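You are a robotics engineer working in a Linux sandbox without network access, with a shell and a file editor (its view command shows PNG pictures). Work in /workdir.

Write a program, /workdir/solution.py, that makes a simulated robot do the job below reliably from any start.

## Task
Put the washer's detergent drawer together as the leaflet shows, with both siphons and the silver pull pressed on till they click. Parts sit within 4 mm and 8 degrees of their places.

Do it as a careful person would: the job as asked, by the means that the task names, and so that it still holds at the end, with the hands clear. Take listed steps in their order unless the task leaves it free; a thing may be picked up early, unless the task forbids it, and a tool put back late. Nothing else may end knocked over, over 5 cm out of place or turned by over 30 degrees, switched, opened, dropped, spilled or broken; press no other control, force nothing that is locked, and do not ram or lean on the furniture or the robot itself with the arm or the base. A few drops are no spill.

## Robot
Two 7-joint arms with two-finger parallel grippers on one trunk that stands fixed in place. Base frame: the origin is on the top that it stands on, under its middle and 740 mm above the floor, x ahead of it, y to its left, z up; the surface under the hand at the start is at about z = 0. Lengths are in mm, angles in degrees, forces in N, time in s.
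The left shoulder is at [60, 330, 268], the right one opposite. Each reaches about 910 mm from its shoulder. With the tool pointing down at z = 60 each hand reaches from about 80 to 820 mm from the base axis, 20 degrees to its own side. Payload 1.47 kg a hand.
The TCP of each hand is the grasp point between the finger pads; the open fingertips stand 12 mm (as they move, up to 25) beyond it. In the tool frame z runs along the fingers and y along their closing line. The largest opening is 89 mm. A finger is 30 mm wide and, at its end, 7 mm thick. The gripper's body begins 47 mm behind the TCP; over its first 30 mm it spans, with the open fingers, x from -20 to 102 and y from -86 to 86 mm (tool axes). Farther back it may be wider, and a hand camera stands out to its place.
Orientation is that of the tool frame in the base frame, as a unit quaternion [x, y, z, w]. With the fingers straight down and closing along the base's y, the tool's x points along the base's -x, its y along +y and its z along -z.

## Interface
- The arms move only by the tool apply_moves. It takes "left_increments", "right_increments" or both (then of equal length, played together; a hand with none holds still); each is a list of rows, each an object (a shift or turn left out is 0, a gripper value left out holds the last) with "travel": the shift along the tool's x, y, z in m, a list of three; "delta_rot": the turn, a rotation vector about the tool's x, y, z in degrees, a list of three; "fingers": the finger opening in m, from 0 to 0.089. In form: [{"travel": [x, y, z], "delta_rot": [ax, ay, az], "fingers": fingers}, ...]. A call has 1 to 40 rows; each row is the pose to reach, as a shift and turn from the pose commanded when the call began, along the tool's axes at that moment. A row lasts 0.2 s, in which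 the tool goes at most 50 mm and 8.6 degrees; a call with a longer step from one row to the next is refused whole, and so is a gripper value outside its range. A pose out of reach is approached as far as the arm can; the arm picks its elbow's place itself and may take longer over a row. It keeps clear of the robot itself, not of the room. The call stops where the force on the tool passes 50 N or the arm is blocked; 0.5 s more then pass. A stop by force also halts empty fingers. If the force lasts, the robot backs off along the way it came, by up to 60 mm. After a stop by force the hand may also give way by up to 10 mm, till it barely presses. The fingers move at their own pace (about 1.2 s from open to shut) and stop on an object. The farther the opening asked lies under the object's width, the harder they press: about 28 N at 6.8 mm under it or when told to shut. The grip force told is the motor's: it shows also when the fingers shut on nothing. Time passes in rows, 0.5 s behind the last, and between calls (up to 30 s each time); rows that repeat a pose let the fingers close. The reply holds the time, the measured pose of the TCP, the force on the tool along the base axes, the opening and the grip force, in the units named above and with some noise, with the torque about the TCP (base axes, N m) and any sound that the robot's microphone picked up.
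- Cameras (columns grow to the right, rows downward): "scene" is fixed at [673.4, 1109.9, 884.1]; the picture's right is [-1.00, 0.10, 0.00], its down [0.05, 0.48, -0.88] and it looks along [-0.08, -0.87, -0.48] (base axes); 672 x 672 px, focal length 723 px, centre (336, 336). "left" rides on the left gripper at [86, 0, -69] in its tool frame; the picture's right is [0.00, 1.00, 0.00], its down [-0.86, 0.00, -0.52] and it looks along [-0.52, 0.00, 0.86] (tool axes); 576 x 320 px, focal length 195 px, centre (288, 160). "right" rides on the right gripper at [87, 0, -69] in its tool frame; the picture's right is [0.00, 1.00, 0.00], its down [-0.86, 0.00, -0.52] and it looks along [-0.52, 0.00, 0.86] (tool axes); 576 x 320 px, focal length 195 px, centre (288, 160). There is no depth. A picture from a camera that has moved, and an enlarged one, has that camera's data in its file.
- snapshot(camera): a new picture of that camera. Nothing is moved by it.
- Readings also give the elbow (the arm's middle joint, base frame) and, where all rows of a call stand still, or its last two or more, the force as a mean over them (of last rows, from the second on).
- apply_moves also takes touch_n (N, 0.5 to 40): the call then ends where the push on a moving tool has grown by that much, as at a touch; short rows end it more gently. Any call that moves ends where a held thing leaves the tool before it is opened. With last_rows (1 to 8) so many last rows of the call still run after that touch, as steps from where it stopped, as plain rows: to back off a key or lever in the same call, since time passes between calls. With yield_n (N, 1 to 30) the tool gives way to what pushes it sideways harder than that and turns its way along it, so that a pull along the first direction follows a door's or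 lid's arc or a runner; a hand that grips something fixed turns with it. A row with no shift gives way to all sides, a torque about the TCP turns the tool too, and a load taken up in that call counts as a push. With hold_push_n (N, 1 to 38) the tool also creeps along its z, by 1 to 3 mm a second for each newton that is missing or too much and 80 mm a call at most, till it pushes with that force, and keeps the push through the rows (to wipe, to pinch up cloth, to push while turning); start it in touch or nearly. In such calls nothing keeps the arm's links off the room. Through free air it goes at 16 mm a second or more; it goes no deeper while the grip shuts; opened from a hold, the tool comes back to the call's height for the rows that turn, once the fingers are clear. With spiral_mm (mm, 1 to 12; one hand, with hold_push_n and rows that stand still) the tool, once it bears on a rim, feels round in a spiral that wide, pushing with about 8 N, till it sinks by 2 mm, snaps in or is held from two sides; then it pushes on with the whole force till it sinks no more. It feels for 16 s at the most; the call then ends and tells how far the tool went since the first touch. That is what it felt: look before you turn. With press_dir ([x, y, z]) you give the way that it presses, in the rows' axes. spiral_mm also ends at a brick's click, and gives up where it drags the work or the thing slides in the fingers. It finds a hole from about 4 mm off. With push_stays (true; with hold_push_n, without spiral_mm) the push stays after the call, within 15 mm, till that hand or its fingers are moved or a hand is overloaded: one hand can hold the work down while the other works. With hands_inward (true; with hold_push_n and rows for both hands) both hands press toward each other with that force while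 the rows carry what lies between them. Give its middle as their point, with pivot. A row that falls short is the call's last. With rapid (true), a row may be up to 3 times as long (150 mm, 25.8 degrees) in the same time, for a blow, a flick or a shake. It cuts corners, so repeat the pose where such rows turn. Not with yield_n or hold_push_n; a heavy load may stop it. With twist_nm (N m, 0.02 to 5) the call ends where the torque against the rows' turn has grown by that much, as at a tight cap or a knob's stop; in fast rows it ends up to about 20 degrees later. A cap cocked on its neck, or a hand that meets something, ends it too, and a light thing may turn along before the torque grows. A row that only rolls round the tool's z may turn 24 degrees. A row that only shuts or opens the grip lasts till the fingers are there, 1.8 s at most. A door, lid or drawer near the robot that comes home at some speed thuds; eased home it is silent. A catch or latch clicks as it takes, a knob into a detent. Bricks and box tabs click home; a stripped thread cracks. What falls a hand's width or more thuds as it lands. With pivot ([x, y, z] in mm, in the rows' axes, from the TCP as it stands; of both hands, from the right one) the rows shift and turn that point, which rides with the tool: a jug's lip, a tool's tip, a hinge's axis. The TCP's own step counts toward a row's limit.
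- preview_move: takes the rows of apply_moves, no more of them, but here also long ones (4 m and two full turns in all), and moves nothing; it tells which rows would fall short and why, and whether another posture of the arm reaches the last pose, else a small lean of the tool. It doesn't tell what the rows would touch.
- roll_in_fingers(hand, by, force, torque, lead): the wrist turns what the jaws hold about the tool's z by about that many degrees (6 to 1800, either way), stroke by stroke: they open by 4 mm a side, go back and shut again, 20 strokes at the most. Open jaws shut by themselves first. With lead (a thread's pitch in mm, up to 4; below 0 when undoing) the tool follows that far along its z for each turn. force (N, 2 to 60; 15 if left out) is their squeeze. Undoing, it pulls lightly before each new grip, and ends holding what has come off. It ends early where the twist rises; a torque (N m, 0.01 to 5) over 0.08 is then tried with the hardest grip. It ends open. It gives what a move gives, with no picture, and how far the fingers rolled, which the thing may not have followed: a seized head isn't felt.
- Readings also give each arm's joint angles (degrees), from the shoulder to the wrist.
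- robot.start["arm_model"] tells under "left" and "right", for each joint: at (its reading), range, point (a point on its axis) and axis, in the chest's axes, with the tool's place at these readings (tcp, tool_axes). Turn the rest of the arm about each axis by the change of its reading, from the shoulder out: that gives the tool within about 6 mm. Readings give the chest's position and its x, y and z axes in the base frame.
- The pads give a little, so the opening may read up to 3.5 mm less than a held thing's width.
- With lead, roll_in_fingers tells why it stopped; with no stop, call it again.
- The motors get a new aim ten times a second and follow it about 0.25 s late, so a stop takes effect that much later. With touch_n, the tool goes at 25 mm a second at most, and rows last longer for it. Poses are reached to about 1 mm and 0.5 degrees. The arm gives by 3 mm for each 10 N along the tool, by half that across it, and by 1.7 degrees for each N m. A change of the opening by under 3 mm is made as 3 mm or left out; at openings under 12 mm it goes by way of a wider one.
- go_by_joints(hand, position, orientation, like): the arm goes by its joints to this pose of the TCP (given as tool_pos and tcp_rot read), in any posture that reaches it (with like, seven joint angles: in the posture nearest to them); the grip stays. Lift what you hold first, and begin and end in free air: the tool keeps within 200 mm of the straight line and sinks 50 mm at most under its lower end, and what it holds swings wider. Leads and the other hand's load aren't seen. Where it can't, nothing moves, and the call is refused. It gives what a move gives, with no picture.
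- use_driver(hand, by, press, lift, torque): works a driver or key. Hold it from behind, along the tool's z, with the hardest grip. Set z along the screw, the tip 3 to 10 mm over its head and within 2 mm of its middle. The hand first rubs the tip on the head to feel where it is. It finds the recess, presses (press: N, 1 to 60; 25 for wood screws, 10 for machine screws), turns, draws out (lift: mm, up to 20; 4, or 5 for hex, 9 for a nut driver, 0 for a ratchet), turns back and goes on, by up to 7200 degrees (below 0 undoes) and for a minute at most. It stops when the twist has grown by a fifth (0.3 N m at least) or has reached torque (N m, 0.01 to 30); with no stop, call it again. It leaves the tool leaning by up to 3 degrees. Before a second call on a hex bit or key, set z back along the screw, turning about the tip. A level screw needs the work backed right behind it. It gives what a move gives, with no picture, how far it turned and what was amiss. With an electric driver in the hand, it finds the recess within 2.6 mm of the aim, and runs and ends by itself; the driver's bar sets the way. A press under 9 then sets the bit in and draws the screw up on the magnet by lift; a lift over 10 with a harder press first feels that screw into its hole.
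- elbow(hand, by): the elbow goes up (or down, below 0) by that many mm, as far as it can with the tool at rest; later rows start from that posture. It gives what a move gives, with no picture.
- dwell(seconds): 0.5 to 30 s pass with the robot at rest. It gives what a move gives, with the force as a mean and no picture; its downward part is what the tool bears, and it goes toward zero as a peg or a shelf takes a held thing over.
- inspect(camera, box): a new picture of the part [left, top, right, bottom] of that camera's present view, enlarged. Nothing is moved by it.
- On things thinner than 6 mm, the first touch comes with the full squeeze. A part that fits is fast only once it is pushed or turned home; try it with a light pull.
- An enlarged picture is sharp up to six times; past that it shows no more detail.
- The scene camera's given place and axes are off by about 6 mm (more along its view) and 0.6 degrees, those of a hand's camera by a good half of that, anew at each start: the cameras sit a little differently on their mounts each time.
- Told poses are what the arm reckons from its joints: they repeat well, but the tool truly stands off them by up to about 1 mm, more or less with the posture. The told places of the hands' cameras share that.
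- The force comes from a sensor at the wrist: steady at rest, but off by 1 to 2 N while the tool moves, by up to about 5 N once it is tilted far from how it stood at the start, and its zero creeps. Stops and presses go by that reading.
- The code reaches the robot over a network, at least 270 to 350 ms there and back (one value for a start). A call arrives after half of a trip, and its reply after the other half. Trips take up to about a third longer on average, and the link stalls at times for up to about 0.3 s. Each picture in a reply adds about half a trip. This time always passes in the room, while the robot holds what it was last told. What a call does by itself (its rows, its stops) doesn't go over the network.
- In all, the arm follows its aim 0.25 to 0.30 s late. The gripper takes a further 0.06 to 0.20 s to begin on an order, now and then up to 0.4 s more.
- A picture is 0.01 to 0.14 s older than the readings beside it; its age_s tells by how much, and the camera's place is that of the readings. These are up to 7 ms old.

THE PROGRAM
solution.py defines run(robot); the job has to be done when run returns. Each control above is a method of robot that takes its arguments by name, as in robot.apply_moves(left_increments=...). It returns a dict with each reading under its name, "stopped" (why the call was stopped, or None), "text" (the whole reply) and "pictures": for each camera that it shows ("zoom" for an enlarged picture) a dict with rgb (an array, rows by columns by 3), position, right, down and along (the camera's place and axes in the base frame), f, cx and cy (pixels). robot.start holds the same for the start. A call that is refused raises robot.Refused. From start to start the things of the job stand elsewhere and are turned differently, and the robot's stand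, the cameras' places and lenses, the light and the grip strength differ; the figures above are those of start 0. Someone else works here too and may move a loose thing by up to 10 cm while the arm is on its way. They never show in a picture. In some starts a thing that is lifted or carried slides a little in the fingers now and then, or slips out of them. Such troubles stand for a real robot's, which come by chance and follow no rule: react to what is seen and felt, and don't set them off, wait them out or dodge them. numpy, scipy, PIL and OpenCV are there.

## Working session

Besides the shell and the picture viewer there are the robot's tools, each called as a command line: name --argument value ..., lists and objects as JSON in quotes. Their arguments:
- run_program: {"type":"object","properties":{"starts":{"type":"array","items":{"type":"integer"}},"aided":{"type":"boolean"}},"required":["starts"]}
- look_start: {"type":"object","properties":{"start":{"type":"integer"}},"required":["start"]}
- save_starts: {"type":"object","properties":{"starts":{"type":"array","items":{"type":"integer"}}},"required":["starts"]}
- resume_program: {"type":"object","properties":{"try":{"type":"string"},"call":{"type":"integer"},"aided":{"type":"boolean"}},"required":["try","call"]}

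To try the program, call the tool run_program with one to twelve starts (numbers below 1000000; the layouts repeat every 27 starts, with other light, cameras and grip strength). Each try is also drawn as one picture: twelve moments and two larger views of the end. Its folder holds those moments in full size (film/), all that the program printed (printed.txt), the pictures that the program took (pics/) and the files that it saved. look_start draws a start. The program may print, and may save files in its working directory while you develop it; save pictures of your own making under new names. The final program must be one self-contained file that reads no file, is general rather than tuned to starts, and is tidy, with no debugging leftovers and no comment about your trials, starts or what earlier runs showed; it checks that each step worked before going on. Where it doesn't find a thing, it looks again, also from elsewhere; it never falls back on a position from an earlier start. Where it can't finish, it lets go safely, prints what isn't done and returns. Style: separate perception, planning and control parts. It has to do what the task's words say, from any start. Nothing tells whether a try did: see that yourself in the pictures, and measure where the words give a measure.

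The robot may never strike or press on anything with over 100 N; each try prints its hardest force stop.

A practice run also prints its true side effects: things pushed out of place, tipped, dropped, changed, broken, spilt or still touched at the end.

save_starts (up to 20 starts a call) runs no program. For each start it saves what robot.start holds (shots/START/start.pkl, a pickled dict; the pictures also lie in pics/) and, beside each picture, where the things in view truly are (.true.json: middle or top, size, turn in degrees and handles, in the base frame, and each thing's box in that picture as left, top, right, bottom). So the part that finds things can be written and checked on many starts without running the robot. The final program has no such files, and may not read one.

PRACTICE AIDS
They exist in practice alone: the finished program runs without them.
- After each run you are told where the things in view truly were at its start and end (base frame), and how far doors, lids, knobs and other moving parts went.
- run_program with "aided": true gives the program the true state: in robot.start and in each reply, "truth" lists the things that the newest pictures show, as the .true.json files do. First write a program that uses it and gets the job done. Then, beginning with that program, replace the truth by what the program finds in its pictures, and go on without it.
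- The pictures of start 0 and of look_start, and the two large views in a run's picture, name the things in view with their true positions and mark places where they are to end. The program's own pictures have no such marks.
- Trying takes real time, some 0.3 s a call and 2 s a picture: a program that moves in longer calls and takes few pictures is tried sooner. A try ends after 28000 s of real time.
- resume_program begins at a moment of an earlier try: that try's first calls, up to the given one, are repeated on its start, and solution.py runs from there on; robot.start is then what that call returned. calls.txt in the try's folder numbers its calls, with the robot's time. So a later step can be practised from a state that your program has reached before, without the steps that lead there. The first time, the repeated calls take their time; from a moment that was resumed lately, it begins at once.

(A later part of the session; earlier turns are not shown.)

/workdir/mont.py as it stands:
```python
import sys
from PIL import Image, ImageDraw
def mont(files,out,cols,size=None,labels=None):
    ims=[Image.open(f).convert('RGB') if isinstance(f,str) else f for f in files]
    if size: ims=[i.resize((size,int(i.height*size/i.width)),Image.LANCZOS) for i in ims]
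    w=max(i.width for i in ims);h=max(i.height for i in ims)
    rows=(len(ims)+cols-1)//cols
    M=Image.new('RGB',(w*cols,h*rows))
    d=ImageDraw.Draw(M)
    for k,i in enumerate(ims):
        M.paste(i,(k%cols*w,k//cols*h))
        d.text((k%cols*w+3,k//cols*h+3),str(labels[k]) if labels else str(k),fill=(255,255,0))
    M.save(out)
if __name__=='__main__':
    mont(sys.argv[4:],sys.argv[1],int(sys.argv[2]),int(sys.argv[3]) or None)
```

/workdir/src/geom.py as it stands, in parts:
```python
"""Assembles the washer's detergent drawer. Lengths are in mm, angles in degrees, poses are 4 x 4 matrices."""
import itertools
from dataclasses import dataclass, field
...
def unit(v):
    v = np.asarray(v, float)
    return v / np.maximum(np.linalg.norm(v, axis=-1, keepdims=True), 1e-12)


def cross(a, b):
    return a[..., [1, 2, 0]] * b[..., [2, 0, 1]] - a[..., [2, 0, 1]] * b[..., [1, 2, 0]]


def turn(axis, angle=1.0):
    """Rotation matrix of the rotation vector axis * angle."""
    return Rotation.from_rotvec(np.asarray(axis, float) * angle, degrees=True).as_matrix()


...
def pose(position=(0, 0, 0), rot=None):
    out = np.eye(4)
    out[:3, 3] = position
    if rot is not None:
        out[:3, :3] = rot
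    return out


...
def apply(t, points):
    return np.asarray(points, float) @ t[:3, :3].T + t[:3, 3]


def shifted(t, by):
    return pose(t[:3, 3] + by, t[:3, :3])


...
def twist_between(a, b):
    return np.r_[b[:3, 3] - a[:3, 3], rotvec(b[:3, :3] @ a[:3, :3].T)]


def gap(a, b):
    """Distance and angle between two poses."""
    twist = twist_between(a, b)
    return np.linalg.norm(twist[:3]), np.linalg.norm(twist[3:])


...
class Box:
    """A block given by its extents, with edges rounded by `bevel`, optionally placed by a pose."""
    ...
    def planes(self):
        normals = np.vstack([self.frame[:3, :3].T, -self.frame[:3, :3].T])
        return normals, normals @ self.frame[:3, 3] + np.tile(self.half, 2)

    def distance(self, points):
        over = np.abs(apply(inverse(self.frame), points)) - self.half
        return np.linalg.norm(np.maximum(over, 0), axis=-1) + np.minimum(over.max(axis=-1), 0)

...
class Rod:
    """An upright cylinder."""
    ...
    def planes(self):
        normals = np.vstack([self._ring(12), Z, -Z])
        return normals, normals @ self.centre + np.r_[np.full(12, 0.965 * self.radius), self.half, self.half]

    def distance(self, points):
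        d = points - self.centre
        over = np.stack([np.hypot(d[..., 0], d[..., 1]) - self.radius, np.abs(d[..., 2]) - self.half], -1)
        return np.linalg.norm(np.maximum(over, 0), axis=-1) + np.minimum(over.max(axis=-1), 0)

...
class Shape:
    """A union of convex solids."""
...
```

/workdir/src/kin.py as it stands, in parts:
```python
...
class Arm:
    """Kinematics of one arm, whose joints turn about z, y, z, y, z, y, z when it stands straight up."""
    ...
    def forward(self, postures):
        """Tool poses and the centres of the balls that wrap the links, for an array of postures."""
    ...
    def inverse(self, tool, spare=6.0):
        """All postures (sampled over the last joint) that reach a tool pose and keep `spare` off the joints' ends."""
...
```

```bash
cd /workdir && cat > src/parts.py <<'E'


# ======================================================================================================================
# The things of the job
# ======================================================================================================================
SIDES = (-1, 1)


def _both(low, high):
    return (low, high), (-low, -high)


def _tube(outer, inner, zs, bevel):
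    """The four walls of a rectangular tube, given by its outer and inner half sizes."""
    return ([Box((-outer[0], outer[0]), ys, zs, bevel) for ys in _both(inner[1], outer[1])]
            + [Box(xs, (-inner[1], inner[1]), zs, bevel) for xs in _both(inner[0], outer[0])])


def _shell():
    """Its frame: x across the lanes, y from the front wall to the posts, z up from its underside."""
    solids = _tube((85, 115), (82, 112), (0, 40), 0.3) + [Box((-82, 82), (-112, 112), (0, 3))]
    solids += [Box((x, x + 3), (-112, 112), (3, 40)) for x in (-18, 35)]
    for y, walls in ((70, (-82, -22)), (2, (-82, -22)), (-25, (38, 78))):
        solids += [Box((x, x + 4), (y + s * 2.6, y + s * 5.6), (3, 38), 0.5) for x in walls for s in SIDES]
    solids += [Box((-15, 35), (y - 1.5, y + 1.5), (27, 40), 0.5) for y in (-102.8, -13.2)]
    solids += [Box((x, x + 4), (-101.3, -14.7), (3, 33)) for x in (-15, 31)]
    solids += [Box((-70, -30), (y - 1.5, y + 1.5), (3, 12), 0.5) for y in (-85.3, -30.7)]
    for x, y, r in ((10, 78, 5), (60, 55, 7)):
        solids += [Rod(x, y, r, (8, 35), 1.5), Rod(x, y, r + 3.5, (3, 8))]
    return Shape(solids + [Box((3, 17), (23, 27), (3, 32), 0.8)])


def _board(half_width, rails):
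    """A wooden board with rails, each given as middle, half length, half thickness and top."""
    return Shape([Box((-half_width, half_width), (-130, 130), (0, 8))]
                 + [Box((x - a, x + a), (y - b, y + b), (8, top)) for x, y, a, b, top in rails], 6.0)


def _leaflet():
    sheet = Box((-210, 210), (0, 3), (0, 297), at=pose((0, -96, 2), turn(X, -28)))
    return Shape([sheet, Box((-150, 150), (-90, 96), (0, 3))], 8.0)


def _siphon(radius):
    return Shape([Rod(0, 0, radius, (0, 38), 0.2), Rod(0, 0, radius + 1.8, (38, 48), 1.5)], 2.0)


def _flap(half_width):
    return Shape([Box((-half_width, half_width), (-1.9, 1.9), (0, 53), 0.8)], 2.5)


def _catch():
    return Shape(_tube((10.6, 5.7), (7.6, 2.7), (0, 36), 0.3) + [Box((-13, 13), (-8, 8), (36, 48), 1.2)], 2.0)


def _cup():
    return Shape(_tube((30.5, 25), (27.5, 22), (0, 48), 1.4) + [Box((-27.5, 27.5), (-22, 22), (0, 3))])


def _cover():
    return Shape([Box((-24.3, 24.3), (-42.5, 42.5), (0, 4)), Box((-3, 3), (-16, 16), (4, 22), 1.0)], 2.5)


def _panel():
    """Its back face lies in y = 0, with the hooks behind it."""
    solids = [Box((-95, 95), (-14, 0), (0, 58), 1.5)]
    solids += [Box(xs, (-14, 0), (55, 70), 1.5) for xs in _both(50.3, 95)]
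    for xs in _both(61, 81):
        solids += [Box(xs, (0, 7.8), (40, 45), 0.5), Box(xs, (4.3, 7.8), (20, 41), 0.5)]
    return Shape(solids)


def _pull():
    """A channel that opens downward, with its lip toward -y."""
    legs = [Box((-49, 49), ys, (0, 12)) for ys in _both(7.7, 10.7)]
    return Shape(legs + [Box((-49, 49), (-10.7, 10.7), (10, 22), 1.0), Box((-40, 40), (-21, -9), (17, 22), 1.0)], 2.5)


@dataclass(eq=False)
class Pinch:
    """Two opposite faces to hold a part by: a spot midway between them, their normal and their distance."""
    spot: tuple
    axis: np.ndarray
    width: float
    cost: float = 0.0


@dataclass(eq=False)
class Thing:
    name: str
    shape: Shape
    colour: str
    rests: tuple = (np.eye(3),)  # the ways that it can lie, the handiest first
    twins: int = 1  # it looks the same at so many turns about its z
    pose: np.ndarray = None


@dataclass(eq=False)
class Part(Thing):
    pinches: list = field(default_factory=list)
    seat: tuple = (0, 0, 0)  # in the shell's frame
    lead_in: float = 0.0  # how far over its seat it begins to engage
    clicks: bool = False
    fitted: bool = False


def drawer():
    """The shell, the things that stand around it, and the parts in the order of the leaflet."""
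    up, lying, over = np.eye(3), turn(X, 90), turn(X, 180)

    def siphon(colour, radius, seat):
        pinches = [Pinch((0, 0, 42), X, 2 * radius + 3.6), Pinch((0, 0, 30), X, 2 * radius, 3)]
        return Part(f"{colour} siphon", _siphon(radius), colour, (up, turn(X, 87), over), 24,
                    pinches=pinches, seat=seat, lead_in=27, clicks=True)

    def flap(name, colour, half_width, seat):
        pinches = [Pinch((0, 0, 46), Y, 3.8), Pinch((0, 0, 44), X, 2 * half_width, 6)]
        return Part(name, _flap(half_width), colour, (up, lying), 2, pinches=pinches, seat=seat, lead_in=37)

    cup_pinches = [Pinch((0, 0, 40), Y, 50), Pinch((0, 0, 40), X, 61, 1), Pinch((0, 0, 10), Y, 50, 6)]
    cup_pinches += [Pinch((0, s * 23.5, 41), Y, 3, 3) for s in SIDES] + [Pinch((s * 29, 0, 41), X, 3, 4) for s in SIDES]
    panel_pinches = [Pinch((x, -7, 50), Y, 14, abs(x) / 12) for x in (0, -25, 25)]
    panel_pinches += [Pinch((s * 80, -7, 35), Z, 70, 8) for s in SIDES]
    pull_pinches = [Pinch((0, -5.15, 19.5), Y, 31.7), Pinch((0, -16, 19.5), X, 80, 5)]
    parts = [
        siphon("pink", 10.8, (60, 55, 8)),
        siphon("blue", 8.8, (10, 78, 8)),
        Part("release catch", _catch(), "green", (up, turn(X, 87), turn(Y, 86), over), 2, seat=(10, 25, 3), lead_in=29,
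             pinches=[Pinch((0, 0, 42), Y, 16), Pinch((0, 0, 42), X, 26, 1)]),
        flap("orange flap", "orange", 21, (60, -25, 3)),
        flap("teal flap", "teal", 31, (-50, 2, 3)),
        flap("dark sieve", "dark", 31, (-50, 70, 3)),
        Part("slotted cover", _cover(), "yellow", (up, turn(Y, 138)), 2, seat=(10, -58, 33), lead_in=7,
             pinches=[Pinch((0, 0, 16), X, 6), Pinch((0, 0, 2), X, 48.6, 8)]),
        Part("gel cup", _cup(), "purple", (up, lying, turn(Y, 90), over), 2, seat=(-50, -58, 3), lead_in=37,
             pinches=cup_pinches),
        Part("front panel", _panel(), "white", (up, lying), seat=(0, -115.6, 0), lead_in=40, pinches=panel_pinches),
        Part("silver pull", _pull(), "silver", (up, turn(X, -90), turn(X, 55), over), seat=(0, -122.6, 48), lead_in=22,
             pinches=pull_pinches, clicks=True)]
    insert_rails = [(-50, -85 + s * 4.5, 15, 2, 22) for s in SIDES] + [(50, y, 25, 3, 16) for y in (50, 100)]
    panel_rails = [(x, -75 + s * 4.5, 20, 2, 22) for x in (-50, 50) for s in SIDES]
    panel_rails += [(0, y, 50, 2.5, 22) for y in (85, 105)]
    around = [Thing("leaflet", _leaflet(), "white"), Thing("insert board", _board(100, insert_rails), "wood"),
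              Thing("panel board", _board(105, panel_rails), "wood")]
    return Thing("shell", _shell(), "white"), around, parts


CAMERA = pose((86, 0, -69), np.c_[Y, (-0.857, 0, -0.516), (-0.516, 0, 0.857)])
FULL_OPENING = 89.0


def fingertip(width):
    """How far the fingertips stand beyond the tool point at this opening."""
    return 24.6 - 55 + np.sqrt(55 ** 2 - (width / 2 - 9.5) ** 2)


def finger_solids(width):
    half, tip, solids = width / 2, fingertip(width), []
    for x, y0, y1, z0, z1 in ((15, 0, 7, 0, 39), (7.5, 6, 12, 9, 40), (13, 2, 17, 39, 54), (13, -4, 45, 54, 82)):
        solids += [Box((-x, x), ys, (tip - z1, tip - z0)) for ys in _both(half + y0, half + y1)]
    return solids


@functools.cache
def hand_skin(width):
    """Points on the gripper, its camera and the wrist, in the tool frame."""
    body = [Box((-23, 31), (-55, 55), (-150, -45)), Box((-62, -23), (-21, 21), (-129, -76)),
            Box((69, 116), (-19, 19), (-104, -60)), Box((31, 90), (-15, 15), (-128, -84)), Rod(0, 0, 48, (-260, -140))]
    return np.vstack([s.skin(4.0) for s in finger_solids(width)[:4]]
                     + [s.skin(10.0) for s in finger_solids(width)[4:] + body])
E
cat > src/room.py <<'E'


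class Terrain:
    """A height map of things, which are thereby solid down to the table, and copies of it widened by margins."""
    MARGINS = (0, 1, 2, 3, 5, 8, 12, 18, 26)
    CORNER, SIZE = np.array([-150, -800]), np.array([1200, 1600])

    def __init__(self, things):
        top = np.zeros(self.SIZE, np.float32)
        for thing in things:
            for solid in thing.shape.solids:
                self._draw(top, solid, thing.pose)
        self.maps = {0: top}
        for inner, outer in zip(self.MARGINS, self.MARGINS[1:]):
            disc = cv2.getStructuringElement(cv2.MORPH_ELLIPSE, (2 * (outer - inner) + 1,) * 2)
            self.maps[outer] = cv2.dilate(self.maps[inner], disc)

    def _draw(self, top, solid, at):
        cells = self._cells(apply(at, solid.skin(400.0)))
        low, high = np.maximum(np.min(cells, axis=1) - 2, 0), np.minimum(np.max(cells, axis=1) + 3, self.SIZE)
        x, y = np.ogrid[low[0]:high[0], low[1]:high[1]]
        normals, offsets = solid.planes()
        normals = normals @ at[:3, :3].T
        above, below = np.inf, -np.inf
        for normal, offset in zip(normals, offsets + normals @ at[:3, 3]):
            room = offset - normal[0] * (x + self.CORNER[0]) - normal[1] * (y + self.CORNER[1])
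            if normal[2] >= 0:
                above = np.minimum(above, room / (normal[2] + 1e-9))
            else:
                below = np.maximum(below, room / normal[2])
        patch = top[low[0]:high[0], low[1]:high[1]]
        np.maximum(patch, np.where(above > below, above, 0), out=patch)

    def _cells(self, points):
        return tuple(np.clip((points[..., k] - self.CORNER[k] + 0.5).astype(int), 0, self.SIZE[k] - 1) for k in (0, 1))

    def height(self, points, margin=0):
        return self.maps[margin][self._cells(points)]

    def headroom(self, points, margin=0):
        """The least height of the points over what lies within the margin around them."""
        return (points[..., 2] - self.height(points, margin)).min(axis=-1)

    def leeway(self, points):
        """The widest margin that the points keep sideways, or 0 if they touch something."""
        cells, kept = self._cells(points), 0
        for margin in self.MARGINS[1:6]:
            if (points[:, 2] - self.maps[margin][cells]).min() < 1.5:
                break
            kept = margin
        return kept


class Reach:
    """Where one arm can go among the things, the robot's columns and the other arm."""
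    UNDERSIDE = unit([v for v in itertools.product((-1, 0, 1), (-1, 0, 1), (-1, 0)) if any(v)])

    def __init__(self, hand, other, terrain):
        self.hand, self.arm, self.terrain = hand, hand.arm, terrain
        columns = [np.r_[h.arm.shoulder[:2], z] for h in (hand, other) for z in (30, 110, 190, 270)]
        self.balls = np.vstack([columns, other.arm.forward(other.joints)[1]])
        self.radii = np.r_[np.full(len(columns), 70), Arm.BALL_RADII]

    def links_clear(self, postures):
        balls = self.arm.forward(postures)[1]
        skin = balls[:, :9, None] + Arm.BALL_RADII[:9, None, None] * self.UNDERSIDE
        gaps = np.linalg.norm(balls[:, :, None] - self.balls, axis=-1) - Arm.BALL_RADII[:, None] - self.radii
        gaps[:, :5, :4] = np.inf
        return (self.terrain.headroom(skin.reshape(len(balls), -1, 3), 26) > 15) & (gaps.min(axis=(1, 2)) > 15)

    def off_robot(self, points):
        return (np.linalg.norm(points[..., None, :] - self.balls, axis=-1) > self.radii + 5).all()

    def posture(self, tool, near=None):
        """The best free posture for a tool pose and its cost: with the elbow high, or else close to `near`."""
        q = self.arm.inverse(tool, 10.0 if near is None else 4.0)
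        q = q[(np.abs(q[:, 2]) < 80) & (q[:, 3] > 12) & (q[:, 3] < 160)]
        if near is None:
            cost = np.abs(q[:, 2]) / 30 + (q[:, 4] / 110) ** 2 + np.abs(q - self.hand.joints).sum(axis=1) / 250
            cost += (np.clip(np.abs(q[:, 6]) - 140, 0, None) + np.clip(35 - q[:, 3], 0, None)) / 10
        else:
            cost = np.abs(q - near).max(axis=1) / 20
        best = np.argsort(cost)[:40]
        best = best[self.links_clear(q[best])] if len(best) else best
        if len(best) and self.off_robot(apply(tool, hand_skin(FULL_OPENING)[::12])):
            return q[best[0]], cost[best[0]]
        return None, np.inf

    def sweep_clear(self, start, end, skin):
        """Whether the arm, and the points that ride with its tool, pass freely from one posture to another."""
        path = np.linspace(start, end, int(np.abs(end - start).max() / 2) + 2)
        tools = self.arm.forward(path)[0]
        points = skin @ tools[:, :3, :3].transpose(0, 2, 1) + tools[:, None, :3, 3]
        return ((self.terrain.headroom(points, 18) > 14).all() and self.links_clear(path[1:]).all()
                and self.off_robot(points[1:, ::8]))

    def routes(self, goal, posture, skin):
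        """Free ways to a tool pose, lowest first: how far to rise, and the postures from there to above the goal."""
        here, joints = self.hand.tool, self.hand.joints
        for vias in ([], [self.hand.home]):
            for level in (0, 60, 85, 110, 140, 180, 230, 290, 360, 430):
                rise, drop = max(0, level - here[2, 3]), max(0, level - goal[2, 3])
                start, strain = self.posture(shifted(here, rise * Z), joints) if rise else (joints, 0)
                end, stretch = self.posture(shifted(goal, drop * Z), posture)
                stops = [start] + vias + [end]
                if max(strain, stretch) < 4 and all(self.sweep_clear(a, b, skin) for a, b in zip(stops, stops[1:])):
                    yield rise, stops[1:]


def tool_down(heading, pitch=0.0):
    """The tool pointing down with its camera facing `heading`; a pitch tips the fingers the way that it faces."""
    return turn(Z, heading) @ turn(Y, 180 - pitch)


def plan_view(reach, target, distance, earlier, skin, hiding, variety):
    """A tool pose and posture that show the target from another side than the earlier camera poses did.

    With a `variety` over 0 the camera is to be turned differently as well; below 0 the wrist is spared.
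    """
    here, options = reach.hand.tool @ CAMERA, []
    for heading, pitch in itertools.product(range(0, 360, 30), (-30, -15, 0, 15, 30)):
        rot = tool_down(heading, pitch) @ CAMERA[:3, :3]
        for across, down, extra in itertools.product((-0.6, 0, 0.6), (-0.35, 0), (0, 60, 140)):
            sight = rot @ unit([across, down, 1])
            if sight[2] > -0.55:
                continue
            fresh = min([np.linalg.norm(sight - unit(target - c[:3, 3])) + max(variety, 0) * np.linalg.norm(rot - c[:3, :3])
                         for c in earlier], default=-sight[2])
            score = min(fresh, 0.8 + 3 * max(variety, 0)) + min(variety, 0) * np.linalg.norm(rot - here[:3, :3])
            options.append((score - extra / 250 - abs(pitch) / 400, pose(target - (distance + extra) * sight, rot)))
    for _, camera in sorted(options, key=lambda option: -option[0]):
        tool = camera @ inverse(CAMERA)
        if reach.terrain.headroom(apply(tool, skin), 18) > 22 and not hiding(camera[:3, 3]):
            posture, cost = reach.posture(tool)
            if cost < 4:
                yield tool, posture
E
cat > src/hand.py <<'E'


# ======================================================================================================================
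# Control
# ======================================================================================================================
class Setback(Exception):
    """A step didn't work out."""


class Hand:
    """One arm with its gripper and camera."""

    def __init__(self, robot, name):
        self.robot, self.name = robot, name
        self.arm = Arm(robot.start["arm_model"][name], np.array(robot.start["chest position"]))
        self.mount = np.eye(4)
        self._note(robot.start)
        self.home = self.joints

    def _note(self, reply):
        self.tool = pose(reply[f"{self.name}_tool_pos"], Rotation.from_quat(reply[f"{self.name}_tcp_rot"]).as_matrix())
        self.joints = np.array(reply[f"{self.name}_joint angles"])
        self.width = reply[f"{self.name}_width"]
        self.force = np.array(reply[f"{self.name}_wrist_force"])
        return reply

    def run(self, twists, opening=None, **options):
        """Plays rows, each a shift and turn from the present pose, along the base's axes."""
        rows = []
        for twist in twists:
            travel, spin = np.reshape(twist, (2, 3)) @ self.tool[:3, :3]
            rows.append({"travel": (travel / 1000).tolist(), "delta_rot": spin.tolist()})
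            if opening is not None:
                rows[-1]["fingers"] = float(np.clip(opening, 0, FULL_OPENING)) / 1000
        return self._note(self.robot.apply_moves(**{f"{self.name}_increments": rows}, **options))

    def slide(self, twist, step=20.0, **options):
        """Goes in a straight line."""
        twist = np.r_[twist, np.zeros(6 - len(twist))]
        count = int(np.clip(np.ceil(max(np.linalg.norm(twist[:3]) / step, np.linalg.norm(twist[3:]) / 5)), 1, 40))
        return self.run([twist * (k + 1) / count for k in range(count)], **options)

    def set_fingers(self, opening):
        return self.run([np.zeros(6)] * 2, opening)

    def swing(self, posture):
        """Goes to a posture by the joints."""
        tool = self.arm.forward(posture)[0]
        return self._note(self.robot.go_by_joints(hand=self.name, position=tool[:3, 3].tolist(), like=posture.tolist(),
                                                  orientation=Rotation.from_matrix(tool[:3, :3]).as_quat().tolist()))
E
sed -i 's/^import itertools/import functools\nimport itertools/' src/geom.py
cat > collect_tail.py <<'E'

import pickle,json,time
class Col:
    def __init__(s,robot):
        s.robot=robot; s.hands={n:Hand(robot,n) for n in ('left','right')}
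        s.shell,s.around,s.parts=drawer(); s.log=[]; s.truth={}
        s.tr(robot.start)
    def tr(s,r):
        for t in r.get('truth') or []: s.truth[t['name']]=t
    def other(s,h): return s.hands['left' if h.name=='right' else 'right']
    def pic(s,h,tag,box=None):
        r=s.robot.snapshot(camera=h.name) if box is None else s.robot.inspect(camera=h.name,box=[int(v) for v in box])
        s.tr(r); z=dict(next(iter(r['pictures'].values())))
        z['png']=cv2.imencode('.png',z.pop('rgb'))[1]; z.update(tag=tag,hand=h.name,width=h.width,tool=h.tool,box=box); s.log.append(z); return z
    def go(s,h,tool,q,reach):
        for rise,stops in reach.routes(tool,q,hand_skin(89)):
            try:
                if rise: h.slide(rise*Z,40)
                for p in stops: r=h.swing(p)
                if r['stopped']: print('stopped',r['stopped'])
                if gap(h.tool,tool)[0]>3: h.slide(twist_between(h.tool,tool),40)
                return True
            except s.robot.Refused as e: print('refused',e); return False
        return False
    def zoom(s,h,c,rad,tag):
        cam=h.tool@CAMERA; q=apply(inverse(cam),c); u=np.array([288,160])+195.4*q[:2]/q[2]; hh=np.clip(rad*195.4/q[2],27,160)
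        u=np.clip(u,[1.8*hh,hh],[576-1.8*hh,320-hh])
        return s.pic(h,tag,[u[0]-1.8*hh,u[1]-hh,u[0]+1.8*hh,u[1]+hh])
    def views(s,h,c,dist,n,variety,rad,tag):
        reach=Reach(h,s.other(h),s.terrain); earlier=[]
        for k in range(n):
            t0=time.time()
            for i,(tool,q) in enumerate(plan_view(reach,np.array(c,float),dist,earlier,hand_skin(89),lambda e:False,variety)):
                if s.go(h,tool,q,reach): break
                if i>5: print('no way',tag); return
            else: print('no view',tag); return
            earlier.append(tool@CAMERA); s.pic(h,f'{tag}:{k}:w'); s.zoom(h,np.array(c,float),rad,f'{tag}:{k}:z')
def run(robot):
    c=Col(robot); empty=Terrain([])
    for h in c.hands.values():
        h.slide((400-h.tool[2,3])*Z,40)
    for h,side in ((c.hands['left'],1),(c.hands['right'],-1)):
        reach=Reach(h,c.other(h),empty)
        def station(x,y,z,heading,pitch):
            tool=pose((x,y,z),tool_down(heading,pitch)@CAMERA[:3,:3])@inverse(CAMERA); q,cost=reach.posture(tool); print(tool[:3,3].round(),q.round(),round(cost,1)); h.swing(q)
        for k,(x,y,hd,pt) in enumerate(((330,130,0,-20),(480,360,0,-20))):
            station(x,side*y,480,side*hd,pt)
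            c.pic(h,f'survey:{k}:w')
            for a in (0,288):
                for b in (0,160): c.pic(h,f'survey:{k}:t',[a,b,a+288,b+160])
        tool=pose((300,side*480,400),tool_down(side*30)); h.home=reach.posture(tool)[0]; h.swing(h.home)
    T=c.truth; things=[]
    for n,t in T.items():
        if 'leaflet' in n: c.around[0].pose=pose((*t['centre'][:2],0),turn(Z,t['yaw'])); things.append(c.around[0])
        else:
            sz=np.array(t['size'])/2 if t['tilt']<2 else np.full(3,max(t['size'])/2)
            things.append(Thing(n,Shape([Box((-sz[0],sz[0]),(-sz[1],sz[1]),(0,t['foot_top_z'][1]))]),'',pose=pose((*t['centre'][:2],0),turn(Z,t['yaw']))))
    c.terrain=Terrain(things)
    pickle.dump(dict(T),open('truth0.pkl','wb'))
    odd=T['detergent drawer leaflet']['centre'][0]>350
    for h in c.hands.values():
        c.views(h,T['detergent drawer shell']['centre'],260,4,0.3,150,'shell')
        if h.name=='left':
            c.views(h,np.array(T['detergent drawer leaflet']['centre']),330,1,-0.1,200,'leaflet')
        for n,t in list(T.items()):
            if 'board' in n or 'detergent' in n: continue
            if (h.name=='right') if odd else ((t['centre'][1]>T['detergent drawer shell']['centre'][1])==(h.name=='left')):
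                c.views(h,t['centre'],max(190,max(t['size'])*1.3),3,-0.1,max(t['size'])/2+25,n)
        reach=Reach(h,c.other(h),c.terrain); print('park',c.go(h,h.arm.forward(h.home)[0],h.home,reach))
    pickle.dump((c.log,c.truth),open('log.pkl','wb'))
E
cat src/geom.py src/parts.py src/kin.py src/room.py src/hand.py collect_tail.py > solution.py; python3 -c "
exec(open('solution.py').read())
import time
s,a,p=drawer()
for t in [s]+a+p: t.pose=pose((500,0,0))
t0=time.time(); T=Terrain([s]+a+p); print(time.time()-t0, len(hand_skin(89)))
"
```

```text
0.12232351303100586 2234
```

run_program --starts '[1,20]' --aided true

```text
start 1: the program ran to its end; ended at 182 s after 142 calls; force stops 0; side effects: soap drawer leaflet is still touched; picture: runs/012_start1/film.png
truly, at the start (base frame, mm): detergent drawer shell middle [542.0, 7.0, 20.0], turned 86.0 degrees; teal flap middle [604.0, -199.0, 35.0], turned 92.0 degrees; dark sieve middle [607.0, -299.0, 35.0], turned 92.0 degrees; orange flap middle [615.0, 195.0, 35.0], turned 90.0 degrees; gel cup middle [481.0, 216.0, 32.0], turned -180.0 degrees; slotted cover middle [455.0, 295.0, 27.0], turned 90.0 degrees; release catch middle [657.0, 159.0, 32.0], turned -53.0 degrees; drawer front panel middle [432.0, -255.0, 43.0], turned 92.0 degrees; blue siphon middle [671.0, 273.0, 14.0], turned -55.0 degrees; pink siphon middle [562.0, 166.0, 20.0], turned -49.0 degrees; silver drawer pull middle [507.0, -195.0, 19.0], turned -147.0 degrees; insert board middle [530.0, 245.0, 11.0], turned 90.0 degrees; detergent drawer leaflet middle [212.0, 45.0, 133.0], turned 85.0 degrees; panel board middle [531.0, -252.0, 11.0], turned 92.0 degrees
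truly, at the end (base frame, mm): detergent drawer shell middle [542.0, 7.0, 20.0], turned 86.0 degrees; teal flap middle [604.0, -199.0, 35.0], turned 92.0 degrees; dark sieve middle [607.0, -299.0, 35.0], turned 92.0 degrees; orange flap middle [615.0, 195.0, 35.0], turned 90.0 degrees; gel cup middle [481.0, 216.0, 32.0], turned -180.0 degrees; release catch middle [657.0, 159.0, 32.0], turned -53.0 degrees; drawer front panel middle [432.0, -255.0, 43.0], turned 92.0 degrees; blue siphon middle [671.0, 273.0, 14.0], turned -55.0 degrees; pink siphon middle [562.0, 166.0, 20.0], turned -49.0 degrees; silver drawer pull middle [507.0, -195.0, 19.0], turned -147.0 degrees; insert board middle [530.0, 245.0, 11.0], turned 90.0 degrees
[387. 130. 386.] [164. -84. -38.  84. -54. 144. -81.] 2.8
[537. 360. 386.] [ 156.  -75.  -31.   51. -103.  162. -144.] 3.8
[ 387. -130.  386.] [164. -84. -38.  84. -54. 144. -81.] 2.9
[ 537. -360.  386.] [ 156.  -75.  -31.   51. -103.  162. -144.] 3.9
stopped stopped (left hand): the arm was blocked (upper arm on something outside); the commanded pose is now the measured one
no way pink siphon
park False
park True

start 20: the program ran to its end; ended at 189 s after 157 calls; force stops 0; side effects: none; picture: runs/012_start20/film.png
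truly, at the start (base frame, mm): detergent drawer shell middle [536.0, -267.0, 20.0], turned 92.0 degrees; teal flap middle [338.0, -315.0, 35.0], turned 6.0 degrees; dark sieve middle [239.0, -326.0, 35.0], turned 6.0 degrees; orange flap middle [738.0, -305.0, 35.0], turned 1.0 degrees; gel cup middle [734.0, -135.0, 32.0], turned 1.0 degrees; slotted cover middle [828.0, -127.0, 26.0], turned 108.0 degrees; release catch middle [698.0, -338.0, 32.0], turned -107.0 degrees; drawer front panel middle [269.0, -148.0, 43.0], turned 6.0 degrees; blue siphon middle [797.0, -187.0, 18.0], turned -152.0 degrees; pink siphon middle [728.0, -265.0, 20.0], turned 43.0 degrees; silver drawer pull middle [165.0, -248.0, 18.0], turned 52.0 degrees; detergent drawer leaflet middle [495.0, 102.0, 133.0], turned -19.0 degrees; insert board middle [786.0, -218.0, 11.0], turned 1.0 degrees; panel board middle [280.0, -246.0, 11.0], turned 6.0 degrees
truly, at the end (base frame, mm): detergent drawer shell middle [538.0, -267.0, 20.0], turned 91.0 degrees; teal flap middle [356.0, -272.0, 35.0], turned -7.0 degrees; dark sieve middle [257.0, -260.0, 35.0], turned -7.0 degrees; orange flap middle [738.0, -305.0, 35.0], turned 1.0 degrees; gel cup middle [734.0, -135.0, 32.0], turned 1.0 degrees; slotted cover middle [828.0, -127.0, 26.0], turned 108.0 degrees; release catch middle [698.0, -338.0, 32.0], turned -107.0 degrees; drawer front panel middle [334.0, -96.0, 43.0], turned -7.0 degrees; blue siphon middle [797.0, -187.0, 18.0], turned -152.0 degrees; pink siphon middle [728.0, -265.0, 20.0], turned 43.0 degrees; silver drawer pull middle [172.0, -223.0, 11.0], turned 66.0 degrees
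[387. 130. 386.] [164. -84. -38.  84. -54. 144. -81.] 3.3
[537. 360. 386.] [ 156.  -75.  -30.   51. -104.  162. -144.] 4.0
[ 387. -130.  386.] [164. -84. -38.  84. -54. 144. -81.] 2.8
[ 537. -360.  386.] [ 156.  -75.  -31.   51. -103.  162. -144.] 3.7
park True
refused it found no way there; nothing moved
refused it found no way there; nothing moved
park True
```

```bash
cd /workdir && cat > off.py <<'E'
import pickle,sys,os,time,glob
import numpy as np
np.set_printoptions(precision=2,suppress=True,linewidth=220)
for f in 'geom parts vision kin room grasp hand'.split():
    if os.path.exists(f'src/{f}.py'): exec(compile(open(f'src/{f}.py').read(),f'src/{f}.py','exec'))
class FakeRobot:
    def __init__(s,n): s.start=pickle.load(open(f'shots/{n}/start.pkl','rb'))
from PIL import Image, ImageDraw
from mont import mont
E
cat > t7.py <<'E'
exec(open('off.py').read())
r=FakeRobot(1); L,R=Hand(r,'left'),Hand(r,'right'); print(L.joints,R.joints)
reach=Reach(L,R,Terrain([]))
tool=pose((330,130,480),tool_down(0,-20)@CAMERA[:3,:3])@inverse(CAMERA)
q=L.arm.inverse(tool,10); q=q[abs(q[:,2])<80]
b=L.arm.forward(q)[1]
print(np.c_[q,b[:,2],reach.links_clear(q)].round())
E
python3 t7.py; grep -n "" runs/012_start20/calls.txt | grep -v -e inspect -e snapshot | head -30
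```

```text
[  78.6  -32.7  -56.2  129.1  -28.1   72.8 -143.9] [  62.8  -31.3  -24.9  123.5  -12.7   85.6 -137.8]
[[ -91.  -57.   61.   85.   48.  136.  162.  111.  100.  450.    1.]
 [ -94.  -61.   58.   85.   51.  139.  159.  121.   92.  436.    1.]
 [ -97.  -64.   55.   84.   53.  142.  156.  133.   86.  423.    1.]
 [-100.  -68.   52.   83.   56.  146.  153.  145.   82.  409.    1.]
 [-103.  -71.   49.   83.   58.  149.  150.  158.   80.  396.    1.]
 [-106.  -74.   45.   82.   60.  153.  147.  172.   80.  384.    1.]
 [-110.  -77.   42.   81.   63.  157.  144.  185.   81.  373.    1.]
 [-113.  -79.   38.   80.   65.  160.  141.  199.   84.  362.    1.]
 [-117.  -82.   34.   79.   67.  164.  138.  213.   89.  353.    1.]
 [-120.  -84.   30.   78.   69.  168.  135.  226.   95.  345.    1.]
 [ 164.  -84.  -38.   84.  -54.  144.  -81.  345.  377.  341.    1.]
 [ 161.  -81.  -42.   84.  -52.  141.  -84.  339.  391.  352.    1.]
 [ 157.  -78.  -45.   85.  -49.  137.  -87.  332.  403.  364.    1.]
 [ 154.  -75.  -49.   86.  -47.  134.  -90.  324.  414.  377.    1.]
 [ 151.  -72.  -52.   86.  -44.  131.  -93.  315.  423.  390.    1.]
 [ 148.  -68.  -55.   87.  -42.  128.  -96.  305.  431.  404.    1.]
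 [ 146.  -65.  -57.   88.  -39.  126.  -99.  294.  437.  418.    1.]
 [ 143.  -61.  -60.   88.  -37.  123. -102.  283.  441.  431.    1.]
 [ 141.  -58.  -62.   89.  -34.  121. -105.  271.  443.  444.    1.]
 [ 138.  -54.  -64.   89.  -31.  119. -108.  259.  444.  457.    1.]
 [ 136.  -51.  -66.   90.  -29.  117. -111.  247.  443.  470.    1.]
 [ 134.  -47.  -68.   90.  -26.  115. -114.  235.  441.  482.    1.]
 [ 132.  -44.  -70.   90.  -23.  114. -117.  223.  437.  493.    1.]
 [ 130.  -40.  -71.   91.  -21.  112. -120.  210.  432.  504.    1.]
 [ 128.  -36.  -73.   91.  -18.  111. -123.  198.  426.  513.    1.]
 [ 126.  -33.  -74.   91.  -15.  110. -126.  186.  419.  522.    1.]
 [ 124.  -29.  -75.   91.  -13.  109. -129.  175.  410.  531.    1.]
 [ 122.  -25.  -76.   92.  -10.  108. -132.  163.  401.  538.    1.]
 [ 119.  -22.  -77.   92.   -7.  108. -135.  153.  390.  544.    1.]
 [ 117.  -18.  -77.   92.   -5.  107. -138.  142.  379.  550.    1.]
 [ 114.  -15.  -77.   92.   -2.  107. -141.  132.  366.  554.    1.]
 [ 110.  -11.  -76.   92.    1.  107. -144.  123.  353.  558.    1.]
 [ 104.   -7.  -73.   92.    3.  107. -147.  114.  339.  560.    1.]
 [  91.   -4.  -63.   92.    6.  108. -150.  107.  324.  562.    1.]
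 [ -39.   -3.   62.   92.   11.  109. -156.   95.  299.  562.    1.]
 [ -54.   -7.   74.   91.   14.  110. -159.   88.  283.  561.    1.]
 [ -60.  -11.   77.   91.   17.  110. -162.   83.  267.  558.    1.]]
1:1 1.4 s apply_moves
2:2 3.1 s apply_moves
3:3 4.7 s go_by_joints
9:9 10.1 s go_by_joints
15:15 15.2 s go_by_joints
16:16 16.6 s go_by_joints
22:22 21.7 s go_by_joints
28:28 26.7 s go_by_joints
29:29 30.0 s go_by_joints
32:32 35.7 s go_by_joints
35:35 39.5 s go_by_joints
38:38 43.9 s go_by_joints
41:41 46.0 s apply_moves
42:42 48.8 s go_by_joints
45:45 52.4 s go_by_joints
46:46 55.5 s go_by_joints
47:47 56.5 s apply_moves
50:50 61.7 s go_by_joints
53:53 68.1 s go_by_joints
56:56 73.0 s go_by_joints
59:59 77.0 s go_by_joints
62:62 80.0 s go_by_joints
65:65 82.4 s go_by_joints
68:68 86.3 s go_by_joints
71:71 89.4 s go_by_joints
74:74 92.5 s go_by_joints
77:77 96.3 s go_by_joints
80:80 99.1 s go_by_joints
83:83 102.0 s go_by_joints
86:86 104.7 s go_by_joints
```

View /workdir/runs/012_start20/film.png

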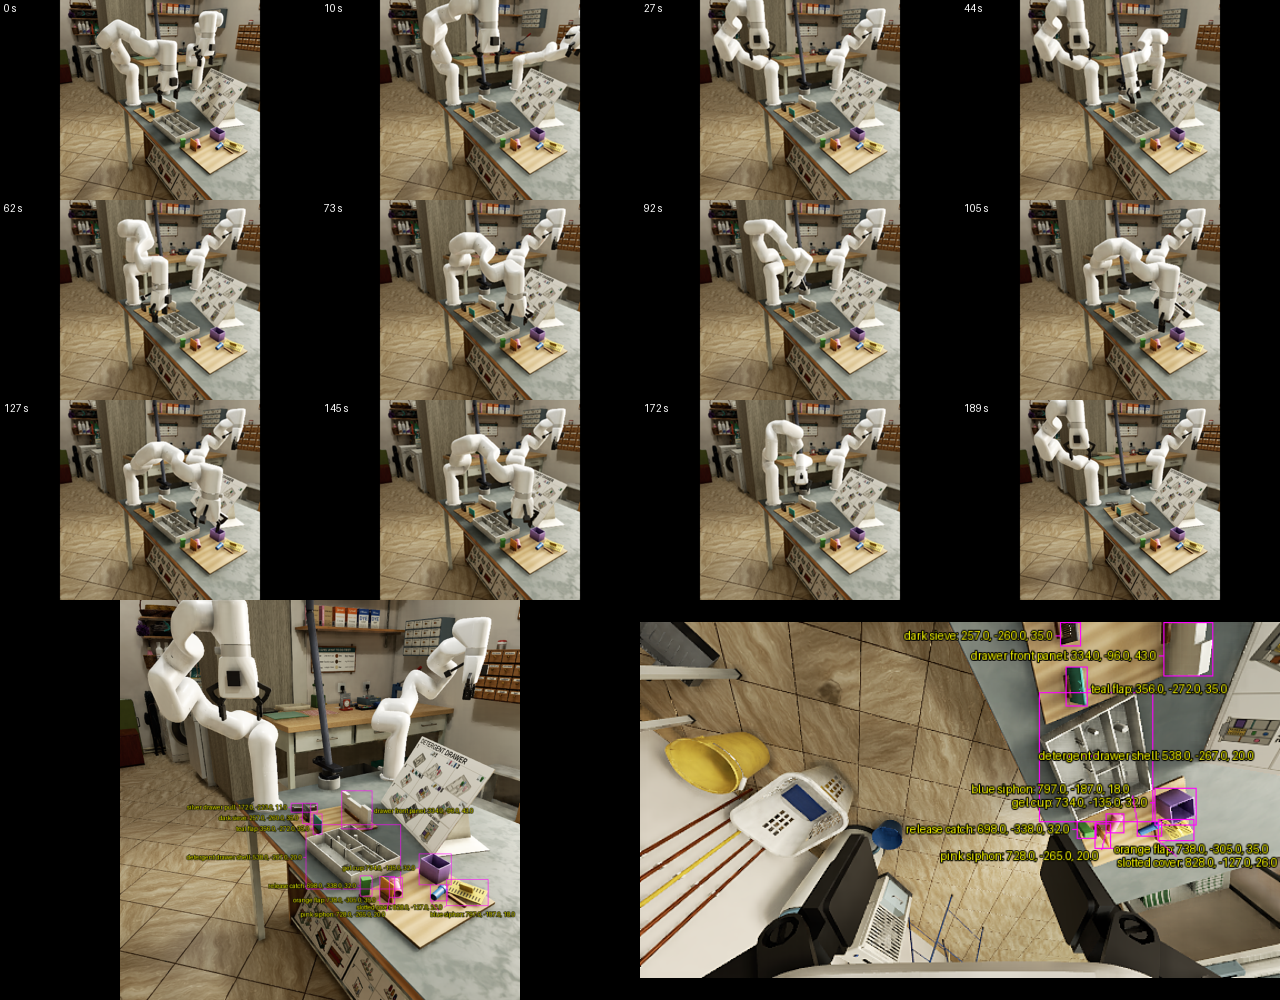

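```bash
cd /workdir && cat > t7.py <<'E'
exec(open('off.py').read())
log,truth=pickle.load(open('runs/012_start20/log.pkl','rb'))
W=[z for z in log if z['tag'].endswith('w')][:20]
mont([Image.fromarray(cv2.imdecode(z['png'],1)) for z in W],'pics/m.png',4,384,[z['hand']+z['tag']+str(z['tool'][:3,3].round()) for z in W])
E
python3 t7.py
```

```text
(no output)
```

View /workdir/pics/m.png

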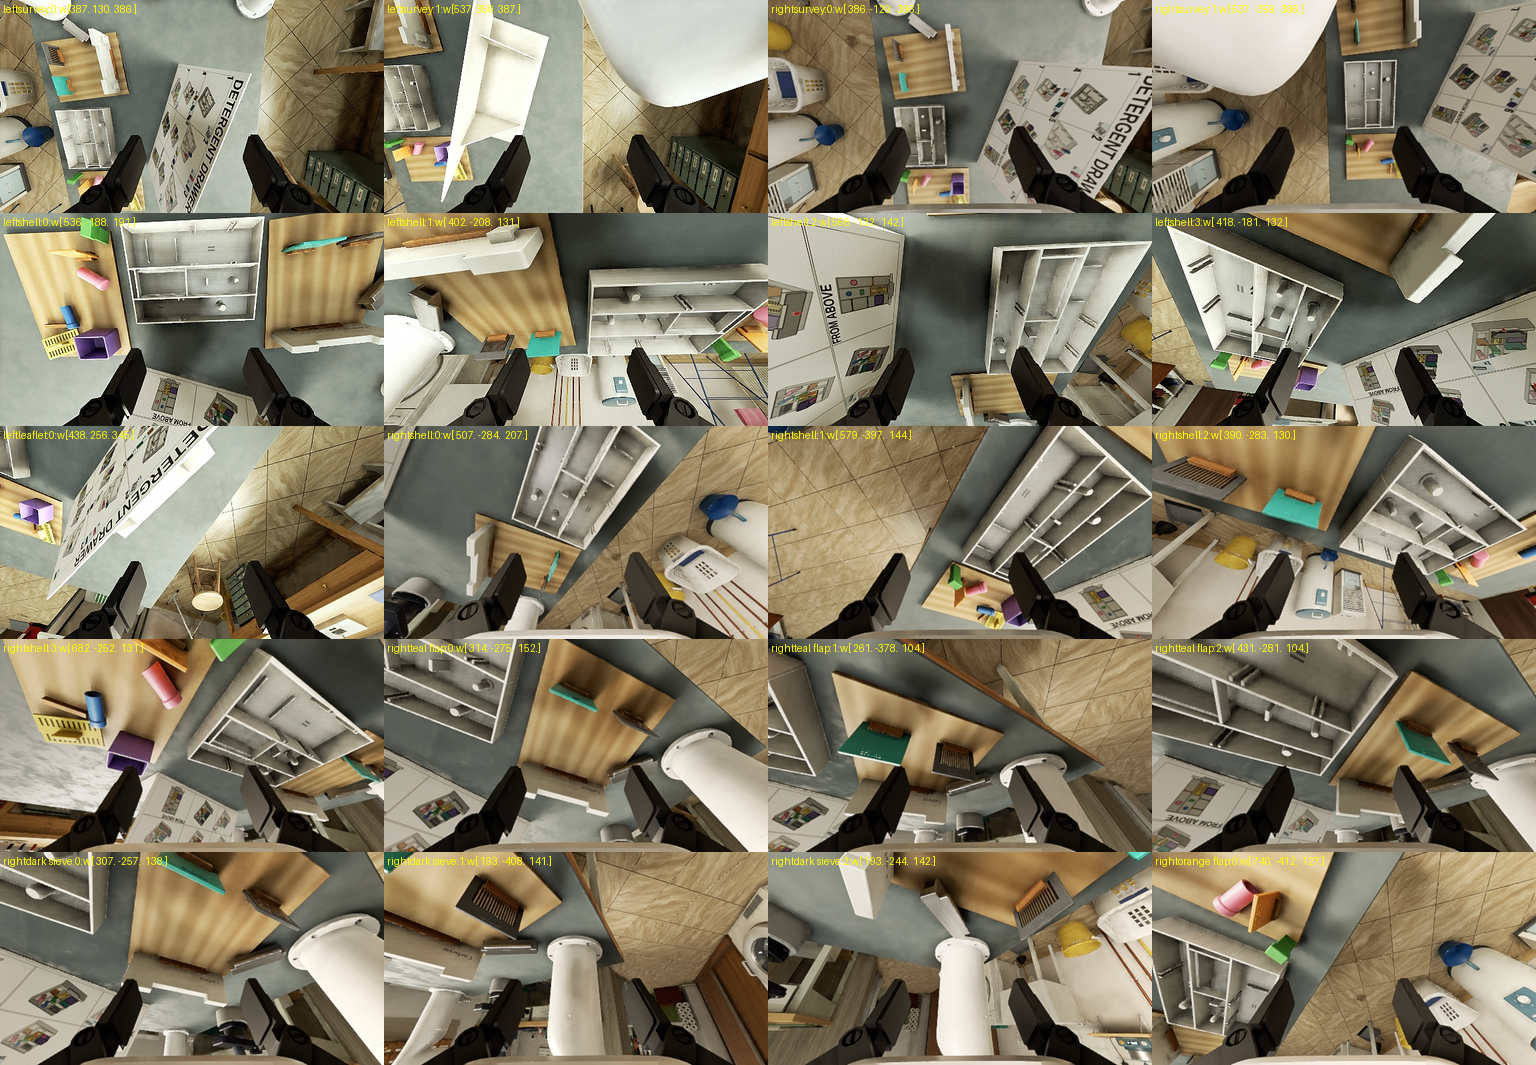

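```bash
cd /workdir && cat > t7.py <<'E'
exec(open('off.py').read())
A=[]
for n in range(30):
    r=FakeRobot(n)
    for h in ('left','right'):
        H=Hand(r,h); z=r.start['pictures'][h]
        c=inverse(H.tool)@pose(z['position'],Rotation.from_matrix(np.c_[z['right'],z['down'],z['along']]).as_matrix())
        A.append(np.r_[twist_between(CAMERA,c),z['f'],z['cx'],z['cy'],z['rgb'].shape[:2],H.arm.shoulder,H.tool[:3,3]])
A=np.array(A); print(A.min(0)); print(A.max(0)); print(A[:12])
E
python3 t7.py
```

```text
[  -0.4    -1.11   -0.5    -0.13   -0.27   -0.14  195.4   288.    160.    320.    576.     59.8  -330.2   267.9   353.5  -655.4   216.  ]
[  1.8    0.91   1.1    0.11   0.1    0.16 195.4  288.   160.   320.   576.    60.2  330.3  268.2  566.7  564.9  352.6 ]
[[   0.3     0.      0.3    -0.08   -0.01    0.04  195.4   288.    160.    320.    576.     60.2   330.1   268.    400.1   233.    339.7 ]
 [   0.7     0.66   -0.1    -0.12   -0.05    0.04  195.4   288.    160.    320.    576.     60.2  -329.9   268.    357.   -161.7   341.7 ]
 [   1.1    -0.5     0.     -0.03   -0.02    0.09  195.4   288.    160.    320.    576.     59.9   330.    267.9   439.9   250.7   247.  ]
 [   0.3    -0.94    0.2    -0.06   -0.03    0.08  195.4   288.    160.    320.    576.     59.9  -330.    267.9   353.5  -168.    344.8 ]
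 [   0.8     0.17   -0.2     0.02   -0.1     0.09  195.4   288.    160.    320.    576.     60.1   329.8   267.9   407.9   219.2   312.6 ]
 [   0.4    -0.4     0.1     0.02   -0.04    0.1   195.4   288.    160.    320.    576.     60.1  -330.2   267.9   376.4  -110.1   318.5 ]
 [   1.     -0.07   -0.1    -0.06   -0.12    0.02  195.4   288.    160.    320.    576.     60.1   330.1   268.2   414.6   205.4   298.1 ]
 [   0.4    -0.97    1.1    -0.09   -0.13    0.    195.4   288.    160.    320.    576.     60.1  -329.9   268.2   368.2  -133.7   335.9 ]
 [   0.44    0.1     0.17    0.05   -0.1    -0.01  195.4   288.    160.    320.    576.     60.    330.    267.9   369.7   278.7   335.6 ]
 [   1.3     0.09    0.4     0.05   -0.05   -0.01  195.4   288.    160.    320.    576.     60.   -330.    267.9   388.    -54.7   341.9 ]
 [   1.14   -0.26   -0.03    0.01   -0.16    0.02  195.4   288.    160.    320.    576.     59.9   330.1   268.    424.    184.9   265.8 ]
 [   0.06   -0.36   -0.07    0.01   -0.08    0.05  195.4   288.    160.    320.    576.     59.9  -329.9   268.    396.8  -238.8   279.  ]]
```

```bash
cd /workdir && python3 - <<'E'
s=open('src/room.py').read()
a=s.index("    def links_clear"); b=s.index("    def sweep_clear")
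s=s[:a]+'''    def links_clear(self, balls):
        skin = balls[:, :9, None] + Arm.BALL_RADII[:9, None, None] * self.UNDERSIDE
        gaps = np.linalg.norm(balls[:, :, None] - self.balls, axis=-1) - Arm.BALL_RADII[:, None] - self.radii
        gaps[:, :5, :4] = np.inf
        return (self.terrain.headroom(skin, 26).min(axis=1) > 15) & (gaps.min(axis=(1, 2)) > 15)

    def off_robot(self, points):
        return (np.linalg.norm(points[..., None, :] - self.balls, axis=-1) > self.radii + 5).all()

    def posture(self, tool, near=None):
        """The best free posture for a tool pose, and its cost: with the elbow up, or else close to `near`."""
        q = self.arm.inverse(tool, 10.0 if near is None else 4.0)
        q = q[(np.abs(q[:, 2]) < 95) & (q[:, 3] > 12) & (q[:, 3] < 160)]
        if not len(q) or not self.off_robot(apply(tool, hand_skin(FULL_OPENING)[::12])):
            return None, np.inf
        balls = self.arm.forward(q)[1]
        if near is None:
            line, elbow = unit(balls[:, 7] - self.arm.shoulder), balls[:, 2] - self.arm.shoulder
            side = unit(cross(Z, line))
            swivel = np.degrees(np.arctan2((elbow * side).sum(1), (elbow * cross(line, side)).sum(1)))
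            cost = (swivel / 20) ** 2 + (q[:, 4] / 110) ** 2 + np.abs(q - self.hand.joints).sum(axis=1) / 300
            cost += (np.clip(np.abs(q[:, 6]) - 140, 0, None) + np.clip(35 - q[:, 3], 0, None)) / 12
        else:
            cost = np.abs(q - near).max(axis=1) / 20
        best = np.argsort(cost)[:30]
        best = best[self.links_clear(balls[best]) & (cost[best] < 5)]
        return (q[best[0]], cost[best[0]]) if len(best) else (None, np.inf)

'''+s[b:]
s=s.replace('''        tools = self.arm.forward(path)[0]
''','''        tools, balls = self.arm.forward(path)
''').replace("self.links_clear(path[1:])","self.links_clear(balls[1:])").replace("max(strain, stretch) < 4 and","np.isfinite(strain + stretch) and").replace("if sight[2] > -0.55","if sight[2] > -0.66")
open('src/room.py','w').write(s)
E
cat > t7.py <<'E'
exec(open('off.py').read())
r=FakeRobot(1); L,R=Hand(r,'left'),Hand(r,'right'); print(L.joints,R.joints)
R.joints=np.array([-30,-25,0,120,0,80,0.])
reach=Reach(L,R,Terrain([]))
for x,y,z,pt in ((600,130,430,-15),(620,130,460,-15),(620,380,430,-30),(640,380,460,-30),(560,100,480,-25),(500,0,480,-25)):
    tool=pose((x,y,z),tool_down(180,pt)@CAMERA[:3,:3])@inverse(CAMERA)
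    print(tool[:3,3],reach.posture(tool))
print(reach.posture(pose((330,450,360),tool_down(180))))
print(reach.posture(pose((330,450,360),tool_down(200))))
E
python3 t7.py
```

```text
[  78.6  -32.7  -56.2  129.1  -28.1   72.8 -143.9] [  62.8  -31.3  -24.9  123.5  -12.7   85.6 -137.8]
[534.74 130.   341.03] (array([ 83.78,  -6.86, -55.05, 106.81, -14.34,  64.6 ,  33.  ]), np.float64(0.9866394847443933))
[554.74 130.   371.03] (array([113.72,  -4.14, -86.16,  97.81, -12.19,  69.4 ,  30.  ]), np.float64(1.143186605119806))
[579.99 380.   327.17] (array([ 18.24, -13.44, -23.02, 125.4 ,  -4.1 ,  37.29,  -3.  ]), np.float64(1.1591206764062547))
[599.99 380.   357.17] (array([ 23.65, -10.52, -27.81, 117.46,  -3.66,  42.16,  -3.  ]), np.float64(1.137633473167652))
[511.18 100.   381.05] (array([ 57.35, -12.03, -22.43, 111.41, -21.4 ,  60.4 ,  42.  ]), np.float64(1.1266690629248473))
[451.18   0.   381.05] (array([ 77.69,  -8.22, -27.66, 106.57, -25.01,  66.1 ,  57.  ]), np.float64(1.0722959193662212))
(array([-24.05, -34.98,   0.06, 126.46,   0.03,  88.52, -24.  ]), np.float64(1.0919179046311076))
(array([-21.84, -34.99,  -1.44, 126.45,  -0.83,  88.53,  -3.  ]), np.float64(1.152609558501303))
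```

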